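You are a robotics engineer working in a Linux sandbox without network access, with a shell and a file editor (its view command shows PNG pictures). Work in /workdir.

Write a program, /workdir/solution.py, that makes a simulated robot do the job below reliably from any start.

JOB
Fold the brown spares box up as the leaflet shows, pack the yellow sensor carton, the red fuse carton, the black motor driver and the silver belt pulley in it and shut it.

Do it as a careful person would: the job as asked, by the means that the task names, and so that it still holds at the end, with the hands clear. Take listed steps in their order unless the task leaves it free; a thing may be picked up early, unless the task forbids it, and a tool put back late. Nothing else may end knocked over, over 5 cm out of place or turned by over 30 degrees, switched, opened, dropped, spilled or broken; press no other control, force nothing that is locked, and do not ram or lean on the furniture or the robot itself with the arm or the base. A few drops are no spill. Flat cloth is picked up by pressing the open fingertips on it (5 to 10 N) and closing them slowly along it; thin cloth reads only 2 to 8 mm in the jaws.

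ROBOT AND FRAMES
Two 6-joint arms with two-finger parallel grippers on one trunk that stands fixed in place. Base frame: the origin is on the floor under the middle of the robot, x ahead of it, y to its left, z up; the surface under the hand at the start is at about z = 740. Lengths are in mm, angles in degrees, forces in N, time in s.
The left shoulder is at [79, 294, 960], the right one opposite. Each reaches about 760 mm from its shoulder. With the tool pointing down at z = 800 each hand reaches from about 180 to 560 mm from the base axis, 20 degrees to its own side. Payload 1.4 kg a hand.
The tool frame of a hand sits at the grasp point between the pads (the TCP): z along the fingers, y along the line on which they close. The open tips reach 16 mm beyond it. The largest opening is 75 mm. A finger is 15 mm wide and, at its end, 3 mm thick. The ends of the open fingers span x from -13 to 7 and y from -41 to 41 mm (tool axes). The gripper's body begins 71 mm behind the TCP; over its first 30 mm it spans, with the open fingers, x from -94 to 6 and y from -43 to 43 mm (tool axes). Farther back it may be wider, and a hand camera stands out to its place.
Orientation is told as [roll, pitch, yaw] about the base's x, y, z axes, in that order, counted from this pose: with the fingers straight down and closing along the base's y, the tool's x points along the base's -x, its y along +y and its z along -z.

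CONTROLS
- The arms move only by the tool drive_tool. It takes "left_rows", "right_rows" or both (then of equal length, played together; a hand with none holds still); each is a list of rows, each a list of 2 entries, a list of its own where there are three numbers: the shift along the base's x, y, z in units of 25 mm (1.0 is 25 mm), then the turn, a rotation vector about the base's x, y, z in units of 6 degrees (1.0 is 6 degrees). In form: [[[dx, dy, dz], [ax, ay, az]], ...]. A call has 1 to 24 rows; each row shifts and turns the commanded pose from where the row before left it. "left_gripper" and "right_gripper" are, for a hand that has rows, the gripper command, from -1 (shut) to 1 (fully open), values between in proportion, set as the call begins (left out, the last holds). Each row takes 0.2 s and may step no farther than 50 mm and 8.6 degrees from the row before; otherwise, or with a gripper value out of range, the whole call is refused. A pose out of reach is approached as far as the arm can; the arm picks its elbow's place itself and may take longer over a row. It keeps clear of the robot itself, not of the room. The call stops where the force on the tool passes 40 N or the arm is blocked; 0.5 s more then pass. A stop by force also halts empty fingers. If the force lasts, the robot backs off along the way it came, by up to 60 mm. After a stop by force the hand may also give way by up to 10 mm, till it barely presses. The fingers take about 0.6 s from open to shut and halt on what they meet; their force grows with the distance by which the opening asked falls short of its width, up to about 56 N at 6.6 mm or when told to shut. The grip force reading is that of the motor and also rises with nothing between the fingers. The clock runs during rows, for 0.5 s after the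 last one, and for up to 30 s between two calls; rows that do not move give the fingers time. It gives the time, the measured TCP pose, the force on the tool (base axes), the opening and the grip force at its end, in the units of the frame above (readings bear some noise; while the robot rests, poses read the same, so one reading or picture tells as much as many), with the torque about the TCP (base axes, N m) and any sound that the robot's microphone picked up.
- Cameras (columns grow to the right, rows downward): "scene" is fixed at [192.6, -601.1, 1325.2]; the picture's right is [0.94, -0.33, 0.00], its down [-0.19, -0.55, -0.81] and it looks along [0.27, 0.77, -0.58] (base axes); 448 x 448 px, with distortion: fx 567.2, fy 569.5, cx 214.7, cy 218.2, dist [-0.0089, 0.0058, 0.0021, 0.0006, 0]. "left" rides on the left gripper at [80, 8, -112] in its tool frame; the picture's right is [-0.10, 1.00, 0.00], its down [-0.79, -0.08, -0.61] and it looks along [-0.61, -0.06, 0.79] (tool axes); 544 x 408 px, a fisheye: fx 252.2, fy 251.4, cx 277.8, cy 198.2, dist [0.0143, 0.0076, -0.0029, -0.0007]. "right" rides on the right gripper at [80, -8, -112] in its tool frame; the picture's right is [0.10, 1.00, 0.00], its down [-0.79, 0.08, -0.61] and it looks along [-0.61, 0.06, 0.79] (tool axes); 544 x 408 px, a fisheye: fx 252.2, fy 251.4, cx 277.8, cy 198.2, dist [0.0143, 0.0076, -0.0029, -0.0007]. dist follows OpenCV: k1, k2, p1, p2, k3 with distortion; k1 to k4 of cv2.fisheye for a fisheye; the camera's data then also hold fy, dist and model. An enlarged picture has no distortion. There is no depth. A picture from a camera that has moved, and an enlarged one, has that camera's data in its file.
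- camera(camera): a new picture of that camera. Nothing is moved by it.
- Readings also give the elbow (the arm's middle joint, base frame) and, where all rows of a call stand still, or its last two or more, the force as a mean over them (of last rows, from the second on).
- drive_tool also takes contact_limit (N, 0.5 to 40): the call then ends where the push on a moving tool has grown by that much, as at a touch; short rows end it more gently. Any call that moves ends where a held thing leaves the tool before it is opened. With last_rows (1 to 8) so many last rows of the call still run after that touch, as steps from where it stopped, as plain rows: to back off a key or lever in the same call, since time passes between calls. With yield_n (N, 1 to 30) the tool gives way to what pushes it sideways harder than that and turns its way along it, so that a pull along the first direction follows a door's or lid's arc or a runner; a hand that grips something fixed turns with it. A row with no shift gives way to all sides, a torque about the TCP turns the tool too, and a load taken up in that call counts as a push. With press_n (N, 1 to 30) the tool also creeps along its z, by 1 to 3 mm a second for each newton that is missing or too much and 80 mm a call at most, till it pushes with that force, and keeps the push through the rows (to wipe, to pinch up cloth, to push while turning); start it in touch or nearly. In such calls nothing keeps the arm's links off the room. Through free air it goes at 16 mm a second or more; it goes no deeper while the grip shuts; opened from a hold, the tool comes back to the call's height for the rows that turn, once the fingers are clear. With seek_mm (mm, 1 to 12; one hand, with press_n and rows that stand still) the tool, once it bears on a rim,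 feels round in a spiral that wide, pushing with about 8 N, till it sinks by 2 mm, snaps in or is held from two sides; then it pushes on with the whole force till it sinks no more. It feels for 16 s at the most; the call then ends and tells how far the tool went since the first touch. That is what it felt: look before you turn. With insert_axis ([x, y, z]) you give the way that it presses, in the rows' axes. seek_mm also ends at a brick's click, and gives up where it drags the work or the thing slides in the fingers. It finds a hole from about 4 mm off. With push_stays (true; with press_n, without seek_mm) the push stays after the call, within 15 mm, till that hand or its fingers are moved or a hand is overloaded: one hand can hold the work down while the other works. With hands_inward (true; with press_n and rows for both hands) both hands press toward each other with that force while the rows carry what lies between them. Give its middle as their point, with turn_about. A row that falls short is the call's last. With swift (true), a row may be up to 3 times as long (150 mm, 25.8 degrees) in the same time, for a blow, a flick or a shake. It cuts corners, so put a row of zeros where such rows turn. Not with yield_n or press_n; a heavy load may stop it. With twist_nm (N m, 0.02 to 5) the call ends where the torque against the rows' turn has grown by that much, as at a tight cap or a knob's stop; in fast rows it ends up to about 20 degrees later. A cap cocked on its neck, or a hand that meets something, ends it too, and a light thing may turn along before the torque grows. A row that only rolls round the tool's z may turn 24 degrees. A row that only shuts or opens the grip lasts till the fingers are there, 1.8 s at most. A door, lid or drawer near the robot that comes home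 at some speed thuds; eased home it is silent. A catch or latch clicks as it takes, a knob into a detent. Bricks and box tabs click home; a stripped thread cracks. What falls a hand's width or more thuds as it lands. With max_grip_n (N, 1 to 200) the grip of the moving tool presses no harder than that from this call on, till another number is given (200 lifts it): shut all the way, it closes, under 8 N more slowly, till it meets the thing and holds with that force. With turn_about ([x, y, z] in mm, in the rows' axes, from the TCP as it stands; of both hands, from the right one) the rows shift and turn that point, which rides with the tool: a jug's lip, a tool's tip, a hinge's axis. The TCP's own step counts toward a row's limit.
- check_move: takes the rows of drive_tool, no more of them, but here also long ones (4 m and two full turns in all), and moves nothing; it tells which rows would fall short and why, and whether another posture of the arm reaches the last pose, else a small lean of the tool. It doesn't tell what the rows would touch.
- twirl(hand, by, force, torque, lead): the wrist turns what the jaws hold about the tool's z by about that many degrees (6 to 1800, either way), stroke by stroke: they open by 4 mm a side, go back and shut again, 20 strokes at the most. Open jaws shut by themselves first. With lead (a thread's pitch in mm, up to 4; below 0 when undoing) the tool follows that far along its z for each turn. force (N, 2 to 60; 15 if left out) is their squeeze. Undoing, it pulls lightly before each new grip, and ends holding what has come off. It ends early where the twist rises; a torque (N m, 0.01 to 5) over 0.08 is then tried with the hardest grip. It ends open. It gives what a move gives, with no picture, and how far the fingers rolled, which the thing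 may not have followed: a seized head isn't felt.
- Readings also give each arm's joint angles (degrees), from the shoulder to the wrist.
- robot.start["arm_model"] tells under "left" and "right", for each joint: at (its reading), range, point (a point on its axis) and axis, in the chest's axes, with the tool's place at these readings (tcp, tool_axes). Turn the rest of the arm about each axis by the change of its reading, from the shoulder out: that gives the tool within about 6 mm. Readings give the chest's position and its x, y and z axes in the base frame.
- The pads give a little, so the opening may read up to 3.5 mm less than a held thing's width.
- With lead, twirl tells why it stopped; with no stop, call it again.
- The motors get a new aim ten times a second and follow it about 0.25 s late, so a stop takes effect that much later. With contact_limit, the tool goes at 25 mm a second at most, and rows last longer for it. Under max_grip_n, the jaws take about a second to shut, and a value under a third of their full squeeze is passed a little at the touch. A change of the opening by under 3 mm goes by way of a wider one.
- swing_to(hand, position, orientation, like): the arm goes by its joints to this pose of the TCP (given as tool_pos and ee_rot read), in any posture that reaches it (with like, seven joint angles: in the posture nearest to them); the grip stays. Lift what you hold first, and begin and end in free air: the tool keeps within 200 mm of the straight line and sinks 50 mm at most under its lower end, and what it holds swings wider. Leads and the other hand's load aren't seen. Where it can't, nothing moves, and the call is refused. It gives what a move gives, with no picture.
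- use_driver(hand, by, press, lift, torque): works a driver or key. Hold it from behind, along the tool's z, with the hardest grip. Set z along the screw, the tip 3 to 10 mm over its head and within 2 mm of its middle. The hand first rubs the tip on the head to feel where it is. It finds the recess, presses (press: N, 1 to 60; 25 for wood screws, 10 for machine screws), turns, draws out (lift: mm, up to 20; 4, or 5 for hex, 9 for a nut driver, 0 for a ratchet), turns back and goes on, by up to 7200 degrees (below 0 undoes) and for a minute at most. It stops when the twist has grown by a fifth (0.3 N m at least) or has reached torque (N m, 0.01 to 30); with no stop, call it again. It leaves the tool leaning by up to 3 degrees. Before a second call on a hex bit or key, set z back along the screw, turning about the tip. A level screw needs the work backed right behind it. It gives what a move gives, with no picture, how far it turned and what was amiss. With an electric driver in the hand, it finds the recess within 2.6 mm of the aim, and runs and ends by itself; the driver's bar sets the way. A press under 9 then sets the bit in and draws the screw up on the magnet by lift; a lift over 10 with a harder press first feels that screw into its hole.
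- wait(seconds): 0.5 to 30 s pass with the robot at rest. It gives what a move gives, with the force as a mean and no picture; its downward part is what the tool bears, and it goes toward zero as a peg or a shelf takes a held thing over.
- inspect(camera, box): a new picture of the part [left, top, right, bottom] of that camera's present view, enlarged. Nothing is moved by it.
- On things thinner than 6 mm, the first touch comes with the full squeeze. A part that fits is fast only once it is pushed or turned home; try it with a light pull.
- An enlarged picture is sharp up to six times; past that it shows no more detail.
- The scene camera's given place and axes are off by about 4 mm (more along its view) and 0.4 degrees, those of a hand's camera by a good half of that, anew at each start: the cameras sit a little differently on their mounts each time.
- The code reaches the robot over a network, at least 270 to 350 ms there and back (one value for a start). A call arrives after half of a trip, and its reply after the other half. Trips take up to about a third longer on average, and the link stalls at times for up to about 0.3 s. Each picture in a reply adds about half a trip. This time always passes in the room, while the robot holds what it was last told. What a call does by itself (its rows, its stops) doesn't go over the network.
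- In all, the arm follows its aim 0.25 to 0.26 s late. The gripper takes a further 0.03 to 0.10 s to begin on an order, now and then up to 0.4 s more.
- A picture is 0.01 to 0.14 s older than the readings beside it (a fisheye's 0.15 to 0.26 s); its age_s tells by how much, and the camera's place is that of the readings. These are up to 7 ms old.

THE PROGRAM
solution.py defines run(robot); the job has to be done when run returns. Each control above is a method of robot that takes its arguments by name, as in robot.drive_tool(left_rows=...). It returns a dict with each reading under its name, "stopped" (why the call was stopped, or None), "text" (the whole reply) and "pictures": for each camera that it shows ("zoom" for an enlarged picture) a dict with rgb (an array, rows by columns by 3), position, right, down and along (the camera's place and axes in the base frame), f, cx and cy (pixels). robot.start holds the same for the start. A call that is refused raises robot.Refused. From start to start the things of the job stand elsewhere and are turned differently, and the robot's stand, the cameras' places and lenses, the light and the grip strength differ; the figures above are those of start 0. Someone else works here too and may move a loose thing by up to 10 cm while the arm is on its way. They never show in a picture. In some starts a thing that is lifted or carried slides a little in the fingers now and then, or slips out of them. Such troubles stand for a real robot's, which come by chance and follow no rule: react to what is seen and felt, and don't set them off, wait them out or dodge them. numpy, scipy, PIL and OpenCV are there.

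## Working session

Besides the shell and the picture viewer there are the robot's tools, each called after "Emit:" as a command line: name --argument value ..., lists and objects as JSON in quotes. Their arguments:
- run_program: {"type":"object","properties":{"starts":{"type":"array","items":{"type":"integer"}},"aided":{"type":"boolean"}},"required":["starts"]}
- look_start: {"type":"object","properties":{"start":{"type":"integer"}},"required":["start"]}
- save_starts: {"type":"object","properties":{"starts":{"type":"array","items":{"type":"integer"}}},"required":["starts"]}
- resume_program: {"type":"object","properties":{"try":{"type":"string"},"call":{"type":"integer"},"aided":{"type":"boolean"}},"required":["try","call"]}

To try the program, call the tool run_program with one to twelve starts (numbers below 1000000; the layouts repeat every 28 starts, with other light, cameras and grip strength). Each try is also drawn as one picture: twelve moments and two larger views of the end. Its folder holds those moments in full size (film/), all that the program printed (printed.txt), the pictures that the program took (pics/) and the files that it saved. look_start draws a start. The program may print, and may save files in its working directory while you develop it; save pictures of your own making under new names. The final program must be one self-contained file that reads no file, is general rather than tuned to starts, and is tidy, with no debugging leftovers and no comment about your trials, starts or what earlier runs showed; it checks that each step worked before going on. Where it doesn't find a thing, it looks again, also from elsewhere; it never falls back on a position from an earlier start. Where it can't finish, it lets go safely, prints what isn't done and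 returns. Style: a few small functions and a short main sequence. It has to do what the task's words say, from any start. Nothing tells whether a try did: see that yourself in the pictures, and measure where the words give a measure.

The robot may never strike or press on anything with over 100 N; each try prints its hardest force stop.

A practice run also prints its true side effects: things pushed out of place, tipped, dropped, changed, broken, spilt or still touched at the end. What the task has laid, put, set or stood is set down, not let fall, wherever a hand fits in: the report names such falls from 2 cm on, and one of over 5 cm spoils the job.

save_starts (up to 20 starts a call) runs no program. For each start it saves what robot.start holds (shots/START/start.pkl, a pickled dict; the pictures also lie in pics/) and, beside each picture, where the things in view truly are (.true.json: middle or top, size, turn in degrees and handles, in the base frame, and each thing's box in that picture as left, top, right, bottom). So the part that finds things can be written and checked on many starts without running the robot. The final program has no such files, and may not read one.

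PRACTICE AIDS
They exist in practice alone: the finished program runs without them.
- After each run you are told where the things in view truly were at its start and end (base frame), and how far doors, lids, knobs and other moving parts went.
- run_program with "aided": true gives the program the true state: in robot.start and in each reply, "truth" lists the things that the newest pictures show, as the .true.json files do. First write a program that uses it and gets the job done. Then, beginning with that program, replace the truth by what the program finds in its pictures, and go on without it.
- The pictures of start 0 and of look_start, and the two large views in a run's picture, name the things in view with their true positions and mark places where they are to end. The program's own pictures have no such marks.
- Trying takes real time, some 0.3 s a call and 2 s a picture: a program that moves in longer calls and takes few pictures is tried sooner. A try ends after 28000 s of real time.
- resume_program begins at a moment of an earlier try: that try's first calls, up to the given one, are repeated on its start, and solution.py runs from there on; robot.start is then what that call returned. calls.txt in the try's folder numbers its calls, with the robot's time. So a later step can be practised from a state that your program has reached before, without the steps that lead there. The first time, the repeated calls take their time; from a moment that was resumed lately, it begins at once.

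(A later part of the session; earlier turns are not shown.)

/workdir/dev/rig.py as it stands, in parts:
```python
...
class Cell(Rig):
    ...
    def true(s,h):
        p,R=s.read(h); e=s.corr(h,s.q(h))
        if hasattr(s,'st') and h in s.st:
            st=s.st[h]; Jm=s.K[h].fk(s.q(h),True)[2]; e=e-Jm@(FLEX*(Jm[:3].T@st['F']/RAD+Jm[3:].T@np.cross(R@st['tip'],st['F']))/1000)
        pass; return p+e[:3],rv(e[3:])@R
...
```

```bash
cd /workdir && cat src/f_parts.py src/g_lid.py
```

```text
# ---------------------------------------------------------------------------- the parts and the table

def block(length, width):
    return np.array([(u * length / 2, v * width / 2, z) for u in (1, -1) for v in (1, -1) for z in (0, 20)])


def disc(diameter):
    return np.array([turn(UP * angle) @ [diameter / 2, 0, 20] for angle in range(0, 360, 20)])


# size: length and width; shape: of what shows in the colour; colour: test of red and blue hue and of brightness
Part = namedtuple("Part", "size shape slot colour")
PARTS = {
    "yellow sensor carton": Part((75, 32), block(75, 32), (23, 27), lambda r, b, light: (b < -0.7) & (r > -0.05) & (r + b < -0.45)),
    "red fuse carton": Part((50, 36), block(50, 36), (35, -25), lambda r, b, light: (r > 0.25) & (r + b > 0.25)),
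    "black motor driver": Part((62, 42), block(62, 37), (-33, -25), lambda r, b, light: (
        (r < 0.25) & (r - b < 0.25) & (light < np.where(r > -0.14, 0.8, 0.4)) | (r < -0.3) & (r + b < -0.66))),
    "silver belt pulley": Part((39, 39), disc(39), (-45, 27), lambda r, b, light: (np.hypot(r, b) < 0.14) & (light > 0.85)),
}
STEP = 4
GRID = np.stack(np.meshgrid(np.arange(60, 780, STEP), np.arange(-520, 640, STEP), [TABLE], indexing="ij"), -1)[:, :, 0]


def is_round(name):
    return len(set(PARTS[name].size)) == 1


def round_brush(radius):
    return cv2.getStructuringElement(cv2.MORPH_ELLIPSE, (2 * radius + 1,) * 2)


def laid(points, pose):
    """Base-frame places of a thing's points when it lies on the table at pose (x, y, yaw)."""
    return np.asarray(points) @ turn(UP * pose[2]).T + [pose[0], pose[1], TABLE]


def cells(points):
    """Column and row of points in the grid over the table."""
    return ((points - GRID[0, 0])[..., 1::-1] / STEP).astype("f4")


def covered(points):
    """The grid's cells within the convex hull of points."""
    return cv2.fillConvexPoly(np.zeros(GRID.shape[:2], "u1"), cv2.convexHull(cells(points).round().astype("i4")), 1)


def distances(mask):
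    """From each cell of the grid to the nearest that is set."""
    return cv2.distanceTransform((mask == 0).astype("u1"), cv2.DIST_L2, 5) * STEP


def read(chart, points):
    return sample(chart, cells(points)[None])[0]


def likeness(view, shape, pose, patch):
    """Shared part of a convex patch of the picture and a shape's outline."""
    outline = cv2.convexHull(view.pixels(laid(shape, pose)).astype("f4"))
    shared = cv2.intersectConvexConvex(outline, patch)[0]
    return shared / (cv2.contourArea(outline) + cv2.contourArea(patch) - shared)


def sightings(view, name):
    """Likeness and pose of each patch of a part's colour that is about its size and lies on mat or card."""
    part, green = PARTS[name], view.rgb[..., 1]
    mask = part.colour(view.hue[..., 0], view.hue[..., 1], green / np.median(green[view.mat | view.card])).astype("u1")
    mask = cv2.morphologyEx(mask, cv2.MORPH_OPEN, round_brush(2)) if is_round(name) else cv2.medianBlur(mask, 3)
    places = GRID[::2, ::2].reshape(-1, 3)
    pixels, found = view.pixels(places + part.shape.mean(0)), []
    for contour in cv2.findContours(mask, cv2.RETR_LIST, cv2.CHAIN_APPROX_NONE)[0]:
        hull, area = cv2.convexHull(contour), -cv2.contourArea(contour, oriented=True)
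        if not 60 < area < 18000:
            continue
        middle = contour.mean((0, 1))
        patch = (hull + 0.5 * unit(hull - middle)).astype("f4")
        ring = contour + 7 * unit(contour - middle)
        place = places[np.linalg.norm(pixels - middle, axis=1).argmin()]
        seeds = [np.array([*place[:2], yaw]) for yaw in range(0, 180, 20)]
        seed = max(seeds, key=lambda pose: likeness(view, part.shape, pose, patch))
        if sample((view.mat | view.card).astype("f4"), ring).mean() > 0.5 and likeness(view, part.shape, seed, patch) > 0.4:
            pose, fit = climb(lambda pose: likeness(view, part.shape, pose, patch), seed, np.diag([4, 4, 8]))
            found.append((fit * np.sqrt(area / cv2.contourArea(hull)), pose))
    return found


LOOKOUTS = [(hand, Way((x, y * OWN_SIDE[hand], z), stance(180 + off * OWN_SIDE[hand], pitch)))
            for x, y, z, off, pitch in ((450, 200, 140, 0, 25), (490, 110, 140, -15, 35), (430, 330, 130, 0, 25),
                                        (340, 120, 170, 0, 5), (300, 300, 150, -60, 0)) for hand in HANDS]


def aside(hand):
    return Way((310, 320 * OWN_SIDE[hand], 130), stance(180, 10))


def look_from(cell, hand, way):
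    cell.move({hand: [way], OTHER[hand]: [aside(OTHER[hand])]}, {hand: 75}, hold=2, frame=BASE_FRAME)
    return cell.look(hand, leeway=3)


class Table:
    """Where the parts lie, and how much room there is on the mat."""

    def __init__(self, cell, views):
        self.parts, self.packed = {}, set()
        self.watch(views)
        self.find_all(cell)
        mat = np.any([sample(view.mat.astype("u1"), view.pixels(GRID), cv2.INTER_NEAREST) for view in views], axis=0)
        mat = cv2.morphologyEx(mat.astype("u1"), cv2.MORPH_OPEN, round_brush(1))
        blank = covered(laid(CONTOUR[0], cell.state[POSE]))
        regions = cv2.connectedComponents(mat | cv2.dilate(blank, round_brush(4)) | cv2.dilate(self.taken(), round_brush(7)))[1]
        free = regions == regions[blank > 0].max()
        table = covered(GRID[free & (mat > 0)])
        self.to_fixtures = distances(cv2.erode(table, round_brush(4)) & ~free)
        self.room = distances(1 - (table & free))

    def watch(self, views):
        """Notes where the views show parts."""
        for name in PARTS:
            found = [(fit - np.linalg.norm(view.place[:2] - pose[:2]) / 2000, pose)
                     for view in views for fit, pose in sightings(view, name)]
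            fit, pose = max(found, key=lambda sighting: sighting[0], default=(0, None))
            if fit > 0.62:
                self.parts[name] = pose

    def find(self, cell, name):
        """A part's pose; if it is not known, the hands look for it from one place after another."""
        for hand, way in LOOKOUTS:
            if name not in self.parts:
                self.watch([look_from(cell, hand, way)])
        if name not in self.parts:
            raise Trouble(f"the {name} is not to be seen")
        return self.parts[name]

    def find_all(self, cell):
        for name in PARTS:
            self.find(cell, name)

    def footprint(self, name):
        return laid(block(*PARTS[name].size), self.parts[name])

    def taken(self, but=None):
        """The grid's cells on which parts lie."""
        return sum((covered(self.footprint(name)) for name in self.parts if name != but), np.zeros(GRID.shape[:2], "u1"))


# ---------------------------------------------------------------------------- moving the parts

GRIP = np.array([-2, 0, 8.0])   # of the tool, where it holds a part
CARRYING_HEIGHT = WALL + 34


class Grasp(namedtuple("Grasp", "hand azimuth pitch roll")):
    """How a hand stands to a part: the camera toward azimuth, along the part's length."""

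    def over(self, pose, height, force=0, pace=30):
        return Way((*pose[:2], height), stance(*self[1:]), GRIP, -force * UP, pace)

    def descent(self, pose):
        return [self.over(pose, 32, pace=14), self.over(pose, 14, pace=6), self.over(pose, 8, 3, 3)]

    def reaches(self, cell, pose):
        return all(cell.reaches(self.hand, self.over(pose, height)) for height in (CARRYING_HEIGHT, 8))

    def for_laying(self, cell, pose):
        """The like hold that lays the part along a pose; None if out of reach."""
        pitches = sorted(range(-4, 29, 4), key=lambda pitch: abs(pitch - self.pitch))
        grasps = [Grasp(self.hand, 180 + pose[2], pitch, 0) for pitch in pitches]
        return next((grasp for grasp in grasps if grasp.reaches(cell, pose)), None)


def grasp_for(cell, name, pose, hands):
    """The handiest grasp across a part's width that one of the hands can reach, with some to spare if it can; or None."""
    if is_round(name):
        azimuths = [(azimuth, 0) for azimuth in range(100, 261, 20)]
    else:
        azimuths = [((pose[2] + half + skew) % 360, abs(skew)) for half in (0, 180) for skew in (0, 10, -10)]
    choices = [(skew + 1.5 * abs(roll) + abs(pitch - 16) / 2 + abs(azimuth - 180) / 15 - pose[1] * OWN_SIDE[hand] / 40,
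                Grasp(hand, azimuth, pitch, roll)) for hand in hands for azimuth, skew in azimuths
               for pitch in (-10, 3, 16, 26, 35, 44) for roll in (0, 8, -8, 15, -15)]
    return next((grasp for spare in (18, 0) for _, grasp in sorted(choices)
                 if grasp.reaches(cell, pose + spare * U) and grasp.reaches(cell, pose - spare / 2 * U)), None)


def holds_part(cell, hand):
    return 14 < cell.gap(hand) < 66


def go_over(cell, table, name, hands):
    """Takes a hand over a part, and follows it till it is seen to lie under the hand; returns the grasp for it."""
    hand = seen_from = None
    for _ in range(7):
        pose = table.find(cell, name)
        grasp = grasp_for(cell, name, pose, hands)
        if grasp is None:
            raise Trouble(f"the {name} lies out of reach")
        if grasp.hand == hand and np.abs(np.r_[pose[:2], grasp.azimuth] - seen_from).max() < 25:
            return grasp
        ready = Way((400, 170 * OWN_SIDE[grasp.hand], 110), stance(180, 15))
        ways = {grasp.hand: [ready, grasp.over(pose, CARRYING_HEIGHT)], OTHER[grasp.hand]: [aside(OTHER[grasp.hand])]}
        cell.move(ways, {grasp.hand: 75}, hold=2, frame=BASE_FRAME)
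        del table.parts[name]
        table.watch([cell.look(grasp.hand, leeway=3)])
        hand, seen_from = grasp.hand if name in table.parts else None, np.r_[pose[:2], grasp.azimuth]
    raise Trouble(f"the {name} is not found under the hand")


def pick_up(cell, table, name, hands=HANDS):
    """Takes a last look at a part from close by, grips it and lifts it a little; returns the grasp."""
    for _ in range(4):
        grasp = go_over(cell, table, name, hands)
        hand, first = grasp.hand, table.parts[name]
        opening = min(PARTS[name].size[1] + (15 if is_inside(cell, table, name, 95) else 28), 75)
        close_by = grasp.over(first, 44, pace=12)
        cell.move({hand: [grasp.over(first, CARRYING_HEIGHT), close_by]}, {hand: opening}, hold=2, frame=BASE_FRAME)
        table.watch([cell.look(hand, leeway=3)])
        pose = table.parts[name] + cell.miss(hand, close_by, BASE_FRAME) * [0.75, 0.75, 0]
        if np.linalg.norm((pose - first)[:2]) < 30:
            cell.move({hand: [grasp.over(pose, 40, pace=6), *grasp.descent(pose)]}, frame=BASE_FRAME)
        if cell.tip(hand, GRIP)[2] < 20:
            cell.move({hand: [grasp.over(pose, 8, 1)]}, {hand: 0}, hold=6, frame=BASE_FRAME, max_grip_n=28)
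            cell.move({hand: [grasp.over(pose, 32, pace=8)]}, frame=BASE_FRAME)
            if holds_part(cell, hand):
                cell.carried = grasp, pose
                table.packed.discard(name)
                del table.parts[name]
                return grasp
        cell.move({hand: [grasp.over(first, 44), grasp.over(first, CARRYING_HEIGHT)]}, {hand: opening}, frame=BASE_FRAME, max_grip_n=200)
    raise Trouble(f"the {name} does not come up")


def carry(cell, grasp, pose, height):
    """Takes the held part over a pose; returns the grasp there."""
    hand, laying = grasp.hand, grasp.for_laying(cell, pose)
    if laying is None:
        raise Trouble(f"the {hand} hand cannot lay its part down")
    here = cell.arms[hand].goal[0] + cell.arms[hand].goal[1] @ GRIP
    cell.move({hand: [grasp.over(here, height, pace=20), laying.over(pose, height)]}, hold=2, frame=BASE_FRAME)
    if not holds_part(cell, hand):
        cell.carried = None
    return laying


def set_down(cell, laying, pose):
    """Lowers the held part until it stands at a pose and lets go; returns False if it slips out or meets something."""
    hand = laying.hand
    cell.move({hand: [laying.over(pose, cell.tip(hand, GRIP)[2]), *laying.descent(pose), laying.over(pose, 7, 5)]}, hold=2, frame=BASE_FRAME)
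    height = cell.tip(hand, GRIP)[2]
    down = bool(cell.carried) and height < 24
    if down:
        cell.move({hand: [laying.over(pose, height, 0.5)]}, hold=0, frame=BASE_FRAME)
        cell.carried = None
        cell.move({}, {hand: cell.gap(hand) + 10}, hold=4)
    cell.move({hand: [laying.over(pose, 35, pace=8), laying.over(pose, CARRYING_HEIGHT, pace=15)]}, hold=0, frame=BASE_FRAME)
    return down


def look_below(cell, table, hand):
    cell.move({}, {hand: 75}, hold=3, max_grip_n=200)
    table.watch([cell.look(hand, leeway=3)])


def slot_pose(cell, name, spread):
    """Where a part goes in the box, if it is to lie farther from the others by spread."""
    slot = PARTS[name].slot + np.sign(PARTS[name].slot) * spread
    return np.r_[laid([*slot, 0], cell.state[POSE])[:2], cell.state[POSE][2]]


def is_inside(cell, table, name, bounds):
    """Whether a part is known to lie within bounds about the box's middle."""
    origin, frame = box_frame(cell.state)
    return name in table.parts and (np.abs((laid(PARTS[name].shape, table.parts[name]) - origin) @ frame)[:, :2] < bounds).all()


def pack(cell, table, name):
    """Lays a part in the box, and lays it anew if it fell in or is in the way of the wings or the flap."""
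    for tries in range(6):
        if name in table.packed and is_inside(cell, table, name, (69, 60)) or tries > 2 and is_inside(cell, table, name, (88, 80)):
            return
        grasp = pick_up(cell, table, name)
        for spread in 0, 5, 10:
            grasp = carry(cell, grasp, slot_pose(cell, name, spread), CARRYING_HEIGHT)
            cell.look(grasp.hand, leeway=4)
            if cell.carried and set_down(cell, grasp, slot_pose(cell, name, spread)):
                table.parts[name] = slot_pose(cell, name, spread)
                table.packed.add(name)
            if not cell.carried:
                break
        else:
            raise Trouble(f"the {name} does not go into the box")
        look_below(cell, table, grasp.hand)
    raise Trouble(f"the {name} does not stay in the box")


def check_packing(cell, table):
    table.watch([look_from(cell, "left", Way((*cell.state[POSE][:2], 100), stance(180, 18)))])
    for name in PARTS:
        pack(cell, table, name)


def parking_spot(cell, table, name, grasp, zone):
    """The nearest pose off the zone where a part can be laid from a grasp, or None."""
    radius = np.hypot(*PARTS[name].size) / 2
    free = np.minimum(table.room, distances(zone | table.taken(but=name)) - 12) > radius + 16
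    spots = GRID[::4, ::4][free[::4, ::4]] * [1, 1, 0]
    reach = np.linalg.norm((spots - cell.arms[grasp.hand].pivots[0])[:, :2], axis=1)
    spots = spots[(reach < 540) & (spots[:, 0] > 300)]
    spots = spots[np.argsort(np.linalg.norm((spots - table.parts[name])[:, :2], axis=1) + 0.5 * spots[:, 0])]
    return next((spot for spot in spots if grasp.for_laying(cell, spot)), None)


def park(cell, table, name, zone):
    """Lays a part down off the zone; returns False if no hand can."""
    table.find_all(cell)
    grasps = [grasp_for(cell, name, table.parts[name], hands) for hands in (HANDS, ["left"], ["right"])]
    for grasp in filter(None, grasps):
        spot = parking_spot(cell, table, name, grasp, zone)
        if spot is not None:
            grasp = pick_up(cell, table, name, [grasp.hand])
            laying = carry(cell, grasp, spot, CARRYING_HEIGHT if cell.angle("far side") > 20 else 56)
            if cell.carried and set_down(cell, laying, spot):
                table.parts[name] = spot
            if cell.carried:
                table.room = np.minimum(table.room, distances(covered(laid(disc(40), spot))))
                raise Trouble(f"the {name} meets something")
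            look_below(cell, table, grasp.hand)
            table.find(cell, name)
            return True
    return False


# ---------------------------------------------------------------------------- the lid

def lid_angles(back, total, flap=0):
    return {"back wall": back, "lid": total - back, "flap": flap}


def lid_total(cell):
    """The angle by which the lid has turned, from 0 when flat to 180 when shut."""
    return cell.angle("back wall") + cell.angle("lid")


def lift_lid(cell, last=72, end_flap=35):
    """Holds the box by its front wall, and draws the lid up by its flap so that it stays off the mat."""
    hold, ways = Way((0, 73, 28), stance(180, 10), pace=15), []
    for total in np.linspace(lid_total(cell), last, 9):
        flap = np.interp(total, [0, last], [85, end_flap])
        point = on_panel(cell, "flap", (0, -288, CARD / 2), lid_angles(0.9 * total, total, flap))[0]
        force = turn(-U * total) @ (UP - np.interp(total, [5, 25], [0, 4]) * V) * min(total / 8, 1)
        ways.append(Way(point, stance(180, 22, total + flap - 90), force=force, pace=16))
    grips = {"left": hold, "right": ways[0]}
    cell.move({hand: [way._replace(point=way.point + 60 * UP, pace=30)] * 2 + [way] for hand, way in grips.items()}, {"left": 44, "right": 64})
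    cell.move({"left": [hold._replace(force=-5 * UP)]}, dict.fromkeys(HANDS, 0), hold=4)
    cell.move({"right": ways, "left": [hold._replace(force=2 * V - 5 * UP)]})
    cell.pause(SETTING_TIME)
    rest = ways[4]._replace(force=(0, 0, 0))
    cell.move({"right": [*ways[-2:4:-1], rest], "left": [hold]})
    cell.move({"right": [rest] * 3 + [rest._replace(point=rest.point + 55 * UP)],
               "left": [hold] * 3 + [hold._replace(point=hold.point + 60 * UP, pace=30), waiting("left", 130)]}, dict.fromkeys(HANDS, 60))


def cradle(cell, total, push=0.0):
    """The right hand's way: its upper finger turns the lid, and in the end its lower one backs the back wall."""
    lean = np.interp(total, [140, 158, 180], [46, 33, 12])
    back = np.interp(total, [lid_total(cell), 135], [cell.angle("back wall"), 90])
    corner = on_panel(cell, "lid", (0, -270, 0), lid_angles(back, total))[0]
    depth = np.interp(total, [65, 120, 160, 180], [45, 76, 74, 68])
    force = turn(-U * total) @ UP * np.interp(total, [60, 130], [0.8, 2]) + push * V
    point = corner + depth * turn(-U * max(total, 105 - lean)) @ V
    return Way(np.maximum(point, [0, -999, 80 * np.sin(lean * RAD) + 8]), stance(180, 5, -lean), CORNER + 39.5 * V, force, 14)


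def fingertip(point, force=(0, 0, 0), pace=8):
    """The left hand's way, with shut fingers that lean away from the front of the box."""
    return Way(point, stance(180, 5, 28), CORNER - 2.3 * V, force, pace)


def stop(push=0.0):
    return fingertip((0, 78.5, 42), -push * V)


def bring_lid_over(cell, last=156):
    totals = np.linspace(lid_total(cell), 125, 10)
    ways = [cradle(cell, total) for total in totals]
    behind = ways[0]._replace(point=ways[0].point - 55 * V, force=(0, 0, 0), pace=30)
    cell.move({"right": [behind._replace(point=behind.point + 80 * UP), behind],
               "left": [fingertip((0, 110, 80), pace=30), fingertip((0, 95, 42), pace=20), stop()]}, {"left": 0, "right": 75})
    cell.move({"right": ways, "left": [stop(0.5)]})
    cell.move({"right": [cradle(cell, 135, 2)], "left": [stop(2.5)]})
    cell.move({"right": [cradle(cell, 140, 3)], "left": [stop(3.5)]})
    cell.move({"right": [cradle(cell, total, 3) for total in np.linspace(146, last, 3)]})
    cell.move({"right": [cradle(cell, last)], "left": [stop(), fingertip((0, 125, 50), pace=20), fingertip((0, 125, 95), pace=20)]})


def tuck(cell, total, flap, push):
    point, axes = on_panel(cell, "flap", (0, -292, 0), lid_angles(90, total, flap))
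    return fingertip(point, push * axes[:, 2])


def tuck_flap(cell):
    """Takes the lid by a fingertip on its flap, bends the flap in and leads it down inside the front wall."""
    first, total = cell.angle("flap"), lid_total(cell)
    push = (125 - first) / 14
    landing = [tuck(cell, total - 9, first, 0), tuck(cell, total, first + 5, 0.5)]
    cell.move({"left": [landing[0]._replace(point=landing[0].point + 30 * V, pace=20), *landing]})
    cell.move({"left": [tuck(cell, 156, flap, push * part) for flap, part in zip(np.linspace(first + 20, 114, 4), (0.3, 0.55, 0.8, 1))],
               "right": [cradle(cell, 156, part * push) for part in (0.3, 0.55, 0.8, 1)]})
    cell.move({"left": [tuck(cell, 164, 114, push), tuck(cell, 172, 110, push)], "right": [cradle(cell, 164, push), cradle(cell, 174, push)]})
    cell.move({"left": [tuck(cell, 170, 90, 0), fingertip((0, 95, 75))], "right": [cradle(cell, 176, 1)]})


def press_lid(cell):
    ways = press_ways(np.array([0, 48, WALL]), stance(180, 5, 15), 6)
    cell.move({"left": [ways[0]._replace(point=(0, 90, 105)), ways[0]._replace(point=(0, 48, 105)), ways[1]._replace(pace=6), *ways[2:]],
               "right": [cradle(cell, 176, 1)]})
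    cell.pause(SETTING_TIME)
    away = cradle(cell, 172)
    cell.move({"right": [away._replace(point=away.point + 50 * UP - 30 * V, force=(0, 0, 0)), waiting("right", 155)]})
    cell.move({"left": [*ways[2::-1], waiting("left", 130)]})


def shut_lid(cell):
    if lid_total(cell) < 20:
        lift_lid(cell)
        cell.expect("lid", 3)
        cell.expect("flap", 60, 12)
    cell.move({"right": [Way((0, -260, 200), abreast("right", 10))]}, {"right": 75})
    cell.look("right", ["back wall"], leeway=5)
    bring_lid_over(cell)
    cell.expect("back wall", 90, 1)
    cell.expect("lid", 63, 5)
    cell.expect("flap", cell.angle("flap"), 5)
    cell.look("left", leeway=4)
    tuck_flap(cell)
    press_lid(cell)
    for name in "lid", "flap", "far wing", "near wing":
        cell.expect(name, 90, 2)
    cell.move({"left": [Way((-20, 40, 110), stance(180, 10))]}, {"left": 75}, hold=3)
    cell.look("left", ["lid"], leeway=5)
    if cell.angle("lid") < 84:
        cell.expect("back wall", 60, 15)
        cell.expect("lid", 40, 15)
        cell.expect("flap", 60, 15)
        raise Trouble("the lid springs open")
```

```bash
cd /workdir && cat dev/coll.py dev/full_solution.py; cat tmp/t14.py | head -60; ls runs 2>/dev/null | tail -5; ls
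```

```text
import pickle,numpy as np
from core import *
_st=pickle.load(open('/workdir/shots/9/start.pkl','rb')); ARMS={h:Arm(h,_st) for h in HANDS}
def links(h,p,R):
    a=ARMS[h]; q=a.inverse(p,R)
    if q is None: return None
    p,R,Jm,pt=a.forward(q); ax=Jm[3:].T
    def fr(o,x,y): x=unit(x-y*(x@y)); return o,np.stack([x,y,np.cross(x,y)],1)
    c=p+R@[-44,0,-166.6]; z=R[:,2]; out=unit(np.cross(ax[3],-z)); 
    return [(p,R*[1,1 if h=='left' else -1,1]),fr(c,np.cross(ax[3],unit(pt[3]-c-ax[3]*((pt[3]-c)@ax[3]))),ax[3]),fr(pt[3],pt[3]-pt[2],ax[3]),fr(pt[2],pt[2]-pt[1],ax[3])]
def centres(F,L,S): return np.array([F[l][0]+F[l][1]@s[:3] for l,s in zip(L,S)])
try: L_,S_=pickle.load(open('/workdir/dev/spheres.pkl','rb'))
except Exception: pass
def clearance(a,b):
    A,B=centres(links('left',*a),L_,S_),centres(links('right',*b),L_,S_)
    d=np.linalg.norm(A[:,None]-B,axis=-1)-S_[:,3][:,None]-S_[:,3]; k=np.unravel_index(d.argmin(),d.shape)
    return d.min(),k
G=np.array([(6,43,-71,0),(6,-43,-71,0),(-94,43,-71,0),(-94,-43,-71,0),(6,43,-101,0),(6,-43,-101,0),(-94,43,-101,0),(-94,-43,-101,0),(-44,0,-130,30),(-44,0,-160,30),(85,8,-120,18),(0,0,10,7),(-20,0,-30,15)],float)
def plate(a):
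    A=a[0]+G[:,:3]@a[1].T
    return (np.hypot(np.maximum(A[:,0]-155,0),np.maximum(A[:,2]-880,0))+np.minimum(A[:,0]-155,0)*(A[:,2]<880)-G[:,3]).min()
class Dry(Cell):
    """runs the actions without a robot and notes the least clearances"""
    def __init__(s,pose):
        class R: start=_st
        Cell.__init__(s,R); s.state[POSE]=pose; s.notes=[]; s.gaps=dict.fromkeys(HANDS,75)
        for h,y in (('left',200),('right',-140)):
            a=s.arms[h]; a.command=np.array([330,y,880.]),abreast(h,10); a.joints=a.inverse(*a.command); a.goal=*a.command,np.zeros(3)
    def look(s,h,creases=(),leeway=0,shapes=()):
        for n in creases: s.expect(n,(-38 if len(creases)>1 else 25 if s.angle(n)<0 and ('near' in n) else 72) if n.endswith(" ear") else 45 if "wall" in n else 90)
        class V: agreeing=100
        return V
    def gap(s,h): return s.gaps[h]
    def pause(s,*a): pass
    dwell=0
    def zoom(s,*a): pass
    def keep(s,*a): pass
    def snap(s,*a): pass
    def tip(s,h,tip=(0,0,15.5),frame=None):
        p,R,_=s.arms[h].goal; o,F=frame or box_frame(s.state); return (p+R@tip-o)@F
    def miss(s,h,w,frame=None): return np.zeros(3)
    clicks=0
    def move(s,ways,gaps=None,hold=1,frame=None,**kw):
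        frame=frame or box_frame(s.state); P={}; sl=99
        for h in HANDS:
            a=s.arms[h]; p,R=a.command; P[h]=[(p,R)]
            P[h]+=within_rows(a.command,a.commands(ways.get(h,[]),*frame,s.state[FAULTS[h]])); a.command=P[h][-1]
            if len(P[h])>1: sl=min([sl]+[a.slack(a.inverse(*x)) for x in P[h][1::3]])
        n=max(map(len,P.values())); c=[]
        for i in list(range(1,n,2))+[n-1]:
            x=[P[h][min(i,len(P[h])-1)] for h in HANDS]; k=clearance(*x); c.append((k[0],min(map(plate,x)),*k[1]))
        g=[s.arms[h].goal[:2] for h in HANDS]; c=np.array(c)
        k=clearance(*g); k=(k[0],*k[1]) if k[0]<c[:,0].min() else c[c[:,0].argmin(),[0,2,3]]; s.notes.append((k[0],c[:,1].min(),sl,n,k[1],k[2]))
POSES=[(350,70,0),(325,70,0),(395,50,0),(340,50,-10),(340,90,10),(330,130,30)]
def dry(name,f,poses=POSES[:1]+POSES[2:]):
    out=[]
    for p in poses:
        c=Dry(p)
        try: f(c); N=np.array(c.notes); out.append('%3.0f@%d(%d,%d) %3.0f@%d %2.0f'%(N[:,0].min(),N[:,0].argmin(),*N[N[:,0].argmin(),4:],N[:,1].min(),N[:,1].argmin(),N[:,2].min()))
        except Trouble as e: out.append('REACH@%d %s'%(len(c.notes),str(e).split()[1]))
    print('%-22s'%name,' | '.join(out))
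import sys; sys.path.insert(0,'/workdir/dev')
from dbg import *
def run(robot): full(robot)
import sys; sys.path.insert(0,'dev')
from coll import *
def leafrun(c,l,pry_at,along):
    c.move({l.hand:[l.beside(pry_at,75)],**l.holder.hover()}); c.move(l.holder.press()); l.pry(c,pry_at,l.push); c.expect(l.name,12); l.lead(c,along,True)
P=[(392,70,0),(402,100,0),(414,130,0)]
for pitch in (16,24):
  for spot,az,pi,lean in(((52,-168),200,0,29),((40,-170),200,0,29),((40,-170),200,-10,29),((40,-170),200,-18,27),((30,-170),200,-18,27),((40,-170),180,-12,29),((40,-170),215,-12,27)):
    dry('%d %s %d %d %d'%(pitch,spot[0],az,pi,lean),lambda c: leafrun(c,Leaf('near wing','right',Holder('left',*spot,stance(az,pi,lean),HOLD),42.8,pitch=pitch),-205,-225),P)
095_start34
096_start35
096_start62
097_start64
097_start67
bak
build.sh
dev
lf
lg
lq
mont.py
pics
runs
shots
sm
solution.py
src
start0
tmp
```

```bash
cd /workdir && cat dev/dbg.py; ls 097_start67 097_start67/* | head -60; cat 097_start67/printed.txt | head -50; ls shots
```

```text
import pickle, time, re, numpy as np, cv2
from core import *
import core
np.set_printoptions(precision=1,suppress=True,linewidth=200)
def log(*a):
    with open('log.txt','a') as f: print(*a,file=f)
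def I(v): return '('+','.join('%d'%round(x) for x in v)+')'
def overlay(view,state,path=None,scale=1.5):
    im=cv2.resize(view.lens['rgb'][...,::-1],None,fx=scale,fy=scale)
    for y in view.pixels(placed(state,RIM[0],RIM[2])[0]): cv2.circle(im,tuple(int(c) for c in (y+.5)*scale),0,(255,255,0),-1)
    if path: cv2.imwrite(path,im)
    return im
def short(n): return ''.join(w[0] for w in n.replace('right','near').replace('left','far').replace('lid wing','g').replace('wing','g').replace('lid flap','flap').split()).upper()
class Dev(Cell):
    trace=False; n=0
    def truth(s,r):
        t=r.get('truth') or []; last=s.__dict__.setdefault('last',{}); out=[]
        for x in t:
            if 'now' in x and 'spares' in x['name']:
                k=short(x['name'][17:])
                if abs(x['now']-last.get(k,0))>1.9: last[k]=x['now']; out.append('%s=%.0f'%(k,x['now']))
            elif x['name']=='brown spares box':
                p=np.array([*x['centre'],(x['yaw']%360)-180,x['tilt']])
                if np.abs(p-last.get('pose',0)).max()>1.9: last['pose']=p; out.append(I(p))
        return ' '.join(out)
    def move(s,ways,gaps=None,hold=1,frame=None,**kw):
        if s.trace and len(ways)==1:
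            (h,ws),=ways.items()
            if len(ws)>s.trace:
                for i in range(0,len(ws),s.trace): s.move({h:ws[i:i+s.trace]},gaps,0,frame)
                return
        try: Cell.move(s,ways,gaps,hold,frame,**kw)
        except Trouble as e:
            log('TROUBLE',e,[l[:200] for l in s.reply['text'].split('\n') if 'short' in l]); raise
        o,F=frame or box_frame(s.state); o2,F2=box_frame(s.state)
        snd=[]
        log('t%.0f'%s.reply['t'],*['%s%se%s%s'%(h[0],I(w[-1].point),I(s.tip(h,w[-1].tip,frame)-w[-1].point),(' g%.2g'%s.gap(h) if .5<s.gap(h)<74 else '')+(' b%.1f'%s.borne(h) if s.arms[h].spring.any() else '')) for h,w in ways.items() if len(w)],s.truth(s.reply),*snd)
    def drive(s,paths,*a):
        ends={h:(within_rows(s.arms[h].command,p)[:24] or [s.arms[h].command])[-1] for h,p in paths.items()}
        try: r=Cell.drive(s,paths,*a)
        finally:
            st=s.reply['stopped'] or ''
            for h,e in ends.items():
                if s.arms[h].spring.any() or st:
                    p,R=s.reading(h); q=s.arms[h].inverse(*e,s.joints(h))
                    with open('stretch.txt','a') as f: print('t%.0f'%s.reply['t'],h[0],'%.0f %.1f'%(np.linalg.norm(e[0]-p),np.linalg.norm(turn_of(e[1]@R.T))),None if q is None else I(q-s.joints(h)),I(s.joints(h)),I(s.reply[h+'_force']),len(paths[h]),st[:60],file=f)
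        if s.reply['stopped']: log('[blocked]' if 'blocked' in s.reply['stopped'] else '[left tool]')
        for l in s.reply['text'].split('\n'):
            if re.search('sound|heard|click|thud',l): log('SOUND',l[:150],[k for k in s.reply if 'sound' in k])
        return r
    def update(s,hand,view,guess,leeway):
        b=s.state.copy(); Cell.update(s,hand,view,guess,leeway); s.n+=1
        overlay(view,s.state,'pics/fit%03d.jpg'%s.n)
        log(' L%d'%s.n,hand[0],view.agreeing,I(s.state[POSE]),*['%s=%.0f'%(short(n),a) for n,a,o in zip(NAMES,s.state[ANGLES],s.__dict__.setdefault('seen',np.zeros(len(NAMES)))) if abs(a-o)>1.9]); s.seen=s.state[ANGLES].copy()
        return view
    def zoom(s,pt=(0,0,20),half=170):
        o,F=box_frame(s.state); pic=s.scene; d=o+F@pt-pic['position']; z=d@pic['along']
        x=d@pic['right']/z*pic['f']+pic['cx']; y=d@pic['down']/z*pic['f']+pic['cy']; k=half/z*pic['f']
        r=s.robot.inspect(camera='scene',box=[int(max(0,x-k)),int(max(0,y-k)),int(min(448,x+k)),int(min(448,y+k))]); log('  zoom',s.truth(r))
    def borne(self, hand):
        arm = self.arms[hand]
        return (arm.joints + arm.spring - self.joints(hand)) * SERVO @ arm.spring / (arm.spring * SERVO @ arm.spring)
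    def snap(s,h): log('  snap',s.truth(s.robot.camera(camera=h)))
    def keep(s,name):
        s.ncalls=s.robot.n
        pickle.dump({k:v for k,v in s.__dict__.items() if k not in('robot','reply')},open(name+'.pkl','wb')); log('KEEP',name,'call',s.robot.n)
class Count:
    def __init__(s,r): s.r=r; s.n=0; s.start=r.start; s.Refused=r.Refused
    def __getattr__(s,k):
        def f(**kw):
            out=getattr(s.r,k)(**kw); s.n+=1; return out
        return f
def cell_for(robot,path=None,n0=0):
    robot=Count(robot)
    import os; os.makedirs('pics',exist_ok=True)
    if path is None:
        c=Dev(robot); c.scene={k:v for k,v in robot.start['pictures']['scene'].items() if k!='rgb'}; return c
    import glob; r,n=path.split('/'); r=r if '_' in r else r+'_*'
    c=Dev.__new__(Dev); c.__dict__.update(pickle.load(open(glob.glob(f'/workdir/runs/{r}/{n}.pkl')[0],'rb'))); c.robot=robot; c.reply=robot.start; c.n=0; c.trace=False; c.clicks=0; c.carried=None; [a.__dict__.setdefault('adrift',False) for a in c.arms.values()]; [a.limits.__setitem__((2,0),LEAST_ELBOW) for a in c.arms.values()]; robot.n=getattr(c,'ncalls',n0)
    return c
def true_tip(c,h,tip):
    """tip place from the hand's picture, the box taken as known"""
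    keep=c.state.copy(),c.doubt.copy()
    view=View(c.robot.camera(camera=h)['pictures'][h],c.arms[h].cast)
    c.doubt=np.eye(len(c.state))*1e-4; c.forget(FAULTS[h][REMAINDER],0,[15,15,15,5,5,5])
    best=None
    for dz in (0,10,20):
        for dx in (-10,0,10):
            g=c.state.copy(); g[FAULTS[h][REMAINDER]]=[dx,0,dz,0,0,0]; f=c.fit(h,view,g,0)
            if best is None or f.agreeing>best.agreeing: best=f
    c.aim_camera(h,view,best.state); c.n+=1; overlay(view,best.state,'pics/fit%03d.jpg'%c.n)
    p,R=c.arms[h].true_pose(c.joints(h),best.state[FAULTS[h]]); o,F=box_frame(c.state)
    out='cam%d %s rem%s'%(best.agreeing,I((p+R@tip-o)@F),best.state[FAULTS[h][REMAINDER]].round(1))
    c.state,c.doubt=keep
    return out
def play(c,h):
    """true less read joint angles from the hand's picture, beyond the model, and the gravity loads"""
    keep=c.state.copy(),c.doubt.copy(); arm=c.arms[h]
    view=View(c.robot.camera(camera=h)['pictures'][h],arm.cast)
    c.doubt=np.eye(len(c.state))*1e-4; c.forget(FAULTS[h][REMAINDER],0,[1.5,1.5,1.5,.1,.1,.1]); k=FAULTS[h][:6]; c.forget(k,c.state[k],[.3,.4,.4,6,6,3])
    best=None
    for a in (0,3,-3,6):
        for b in (0,3,-3):
            g=c.state.copy(); g[k[3]]+=a; g[k[4]]+=b; f=c.fit(h,view,g,0)
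            if best is None or f.agreeing>best.agreeing: best=f
    q=c.joints(h); place,axes,rates,piv=arm.forward(q); m=place-axes@[44,0,100]
    loads=np.array([np.cross(m-piv[j],-0.0118*UP)@rates[3:,j] for j in (3,4,5)])
    out=best.agreeing,(best.state-keep[0])[k],loads,q-arm.joints
    c.state,c.doubt=keep
    return out
core.print=lambda *a: log('PRINT',*a)
def items(r):
    return ' '.join('%s%s'%(x['name'][:3],I([*x['centre'],x['yaw'],x.get('tilt',0)])) for x in r.get('truth') or [] if x['name'] in PARTS)
_watch=Table.watch
def watch(s,views):
    b={k:v.copy() for k,v in s.parts.items()}; _watch(s,views)
    log('  W',*['%s%s'%(k[:3],I(v)) for k,v in s.parts.items() if k not in b or np.abs(v-b[k])[:2].max()>2])
Table.watch=watch
_truth=Dev.truth
def truth2(s,r):
    out=_truth(s,r); last=s.last
    for x in r.get('truth') or []:
        if x['name'] in PARTS:
            p=np.array([*x['centre'],x['yaw'],x.get('tilt',0)])
            if np.abs(p-last.get(x['name'],0)).max()>1.9: last[x['name']]=p; out+=' '+x['name'][:3]+I(p)
    return out
Dev.truth=truth2
def full(robot,path=None,first=0,last=99):
    c=cell_for(robot,path)
    try:
        if not hasattr(c,'table'): c.table=attempt(c,survey); c.keep('s')
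        for k,(name,stage,*step) in enumerate(job(c.table)):
            if first<=k<=last:
                log('STEP',k,name)
                attempt(c,*step,room=stage and (c.table,stage)); c.zoom(); c.keep('k%d'%k)
        stand_by(c)
    except (Trouble,robot.Refused) as e: log('GAVE UP',e)
    return c
0
1
10
11
12
13
2
3
4
5
6
7
8
9ls: cannot access '097_start67': No such file or directory
ls: cannot access '097_start67/*': No such file or directory
cat: 097_start67/printed.txt: No such file or directory
```

```bash
cd /workdir && cat > tmp/poses.py <<'E'
import json,glob,os
for d in sorted(glob.glob('shots/*'),key=lambda s:int(s.split('/')[1])):
    for f in glob.glob(d+'/**/*scene*.true.json',recursive=True)[:1]:
        t=json.load(open(f))
        t=t if isinstance(t,list) else t.get('things',t)
        print(d,[(x.get('name')[:14],[round(v) for v in (x.get('middle') or x.get('top'))[:2]],x.get('turn')) for x in t][:8])
E
python tmp/poses.py | cut -c1-400
```

```text
Traceback (most recent call last):
  File "/workdir/tmp/poses.py", line 6, in <module>
    print(d,[(x.get('name')[:14],[round(v) for v in (x.get('middle') or x.get('top'))[:2]],x.get('turn')) for x in t][:8])
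                                                    ~~~~~~~~~~~~~~~~~~~~~~~~~~~~~~~~~^^^^
TypeError: 'NoneType' object is not subscriptable
```

```bash
cd /workdir && ls runs/097_start67; cat runs/097_start67/log.txt | head -40; cat runs/097_start67/calls.txt | head -30; python - <<'E'
import json,glob
for k in range(14):
    f=glob.glob(f'shots/{k}/**/*scene*.true.json',recursive=True)[0]
    t=json.load(open(f)); t=t if isinstance(t,list) else t.get('things',t)
    print(k,[(x['name'][:6],[round(v) for v in x['centre'][:2]],round(x.get('yaw',0))) for x in t if 'centre' in x and ('box'==x['name'][-3:] or x['name'][:3] in('yel','red','bla','sil'))])
E
```

```text
calls.txt
film
film.png
log.txt
pics
printed.txt
s.pkl
solution.py
 L1 l 220 (261,213,51)
 L2 r 206 (267,209,52)
t7 l(440,220,140)e(0,-2,0) r(440,-140,140)e(-2,-1,0) (253,208,741,53,0) yel(332,390,750,-52,0) red(440,315,750,-149,0) bla(533,214,749,132,0) sil(583,93,750,-177,0)
 L3 l 152 (263,207,53)
 L4 r 128 (265,205,53)
  W yel(344,392,126) red(447,316,32) bla(536,214,141) sil(588,98,-11)
KEEP s call 7
STEP 0 far side wall up
t12 l(0,155,115)e(-1,0,-1) r(0,-155,115)e(-2,-1,-1) 
 L5 l 240 (263,209,53)
 L6 r 247 (262,210,54)
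  W sil(590,101,-24)
TROUBLE the right hand cannot reach [452.  37. 848.] []
PRINT Trouble: the right hand cannot reach [452.  37. 848.]
t15 l(356,290,127)e(0,-1,0) 
t16 r(355,-28,125)e(1,0,0) 
t18 
t20 l(356,290,157)e(-2,0,-1) 
t22 r(355,-28,155)e(-1,-1,-3) 
t25 l(310,320,130)e(0,0,1) 
t29 r(310,-320,130)e(0,-1,1) 
t33 
 L7 l 219 (262,209,53)
 L8 r 231 (261,207,54)
t38 l(0,155,115)e(-1,-1,2) r(0,-155,115)e(0,0,0) 
 L9 l 244 (262,210,53)
 L10 r 247 (261,209,54)
  W red(446,318,32)
TROUBLE the right hand cannot reach [451.  36. 848.] []
PRINT Trouble: the right hand cannot reach [451.  36. 848.]
t40 l(359,286,132)e(1,0,0) 
t42 r(360,-28,131)e(1,0,0) 
t43 
t45 l(359,286,162)e(0,0,-1) 
t47 r(360,-28,161)e(1,0,-3) 
t51 l(310,320,130)e(2,1,1) 
t54 r(310,-320,130)e(2,-2,1) 
t58 
 L11 l 217 (261,208,53)
 L12 r 227 (262,207,54)
1 1.3 s swing_to
2 2.6 s swing_to
3 2.9 s camera
4 4.4 s camera
5 7.1 s drive_tool
6 7.4 s camera
7 7.9 s camera
8 12.2 s drive_tool
9 12.5 s camera
10 13.0 s camera
11 14.8 s drive_tool
12 16.1 s drive_tool
13 17.6 s drive_tool
14 19.6 s drive_tool
15 21.6 s drive_tool
16 25.2 s drive_tool
17 28.9 s drive_tool
18 30.1 s swing_to
19 31.6 s swing_to
20 33.0 s drive_tool
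21 33.2 s camera
22 33.8 s camera
23 37.6 s drive_tool
24 37.9 s camera
25 38.4 s camera
26 40.2 s drive_tool
27 41.6 s drive_tool
28 43.0 s drive_tool
29 45.0 s drive_tool
30 47.0 s drive_tool
0 [('brown ', [292, 131], -157), ('yellow', [525, 171], -87), ('red fu', [554, 65], -74), ('black ', [544, -33], -169), ('silver', [548, -133], 9)]
1 [('brown ', [411, 50], 166), ('yellow', [604, 112], -110), ('red fu', [580, 247], 125), ('black ', [607, -100], -81), ('silver', [600, -18], 37)]
2 [('brown ', [350, -41], 153), ('yellow', [515, 234], -26), ('red fu', [556, -49], -132), ('black ', [563, -129], 174), ('silver', [467, -233], 10)]
3 [('brown ', [372, 113], 141), ('yellow', [584, 162], 25), ('red fu', [583, -48], 180), ('black ', [570, -255], -167), ('silver', [564, 50], -166)]
4 [('brown ', [284, 63], 178), ('yellow', [443, 269], -93), ('red fu', [472, 111], 179), ('black ', [540, 26], 141), ('silver', [563, -193], 159), ('yellow', [203, -421], -90), ('yellow', [203, -461], -90), ('yellow', [360, -422], 0), ('yellow', [203, -381], -90), ('yellow', [360, -462], 0), ('yellow', [360, -382], 0)]
5 [('brown ', [415, 0], 169), ('yellow', [631, -34], 14), ('red fu', [623, 75], 43), ('black ', [603, -148], -166), ('silver', [553, -315], -90), ('yellow', [303, -481], -90), ('yellow', [303, -521], -90), ('yellow', [303, -441], -90), ('yellow', [303, -561], -90)]
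6 [('brown ', [303, -52], 165), ('yellow', [493, 223], -103), ('red fu', [535, 74], 16), ('black ', [527, -67], 125), ('silver', [494, -179], 97)]
7 [('brown ', [272, 97], -154), ('yellow', [525, 206], 90), ('red fu', [516, -243], -143), ('black ', [501, 15], 132), ('silver', [518, -130], 120), ('yellow', [360, -512], 0), ('yellow', [360, -472], 0), ('yellow', [360, -432], 0), ('yellow', [203, -511], -90), ('yellow', [203, -471], -90)]
8 [('brown ', [341, 157], -167), ('yellow', [568, 211], 4), ('red fu', [578, -61], -129), ('black ', [530, -191], 4), ('silver', [590, 90], -145), ('yellow', [253, -421], -90), ('yellow', [253, -461], -90), ('yellow', [253, -381], -90), ('yellow', [253, -341], -90), ('yellow', [410, -422], 0), ('yellow', [410, -462], 0), ('yellow', [410, -382], 0)]
9 [('brown ', [354, 124], 170), ('yellow', [570, 225], 67), ('red fu', [559, 81], -37), ('black ', [539, -68], -92), ('silver', [473, -204], 125), ('yellow', [410, -462], 0), ('yellow', [253, -461], -90), ('yellow', [410, -422], 0), ('yellow', [253, -421], -90), ('yellow', [410, -382], 0), ('yellow', [253, -381], -90), ('yellow', [410, -342], 0)]
10 [('brown ', [367, 24], 157), ('yellow', [565, 170], 21), ('red fu', [617, 71], 158), ('black ', [631, -19], -92), ('silver', [624, -140], -59), ('yellow', [303, -431], -90), ('yellow', [303, -471], -90), ('yellow', [303, -391], -90), ('yellow', [303, -511], -90), ('yellow', [460, -432], 0), ('yellow', [460, -472], 0)]
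11 [('brown ', [253, 208], -127), ('yellow', [332, 390], -52), ('red fu', [440, 315], -149), ('black ', [533, 214], 132), ('silver', [583, 93], -177)]
12 [('brown ', [324, 17], 146), ('yellow', [512, 217], -22), ('red fu', [534, -28], -83), ('black ', [511, -107], 36), ('silver', [425, -218], -117), ('yellow', [360, -512], 0), ('yellow', [360, -472], 0), ('yellow', [360, -432], 0), ('yellow', [203, -511], -90), ('yellow', [203, -471], -90)]
13 [('brown ', [269, 139], -179), ('yellow', [388, 397], -24), ('red fu', [529, 251], 48), ('black ', [501, 38], 144), ('silver', [530, -85], 28), ('yellow', [360, -372], 0), ('yellow', [360, -412], 0), ('yellow', [360, -332], 0), ('yellow', [203, -371], -90), ('yellow', [203, -411], -90), ('yellow', [360, -292], 0)]
```

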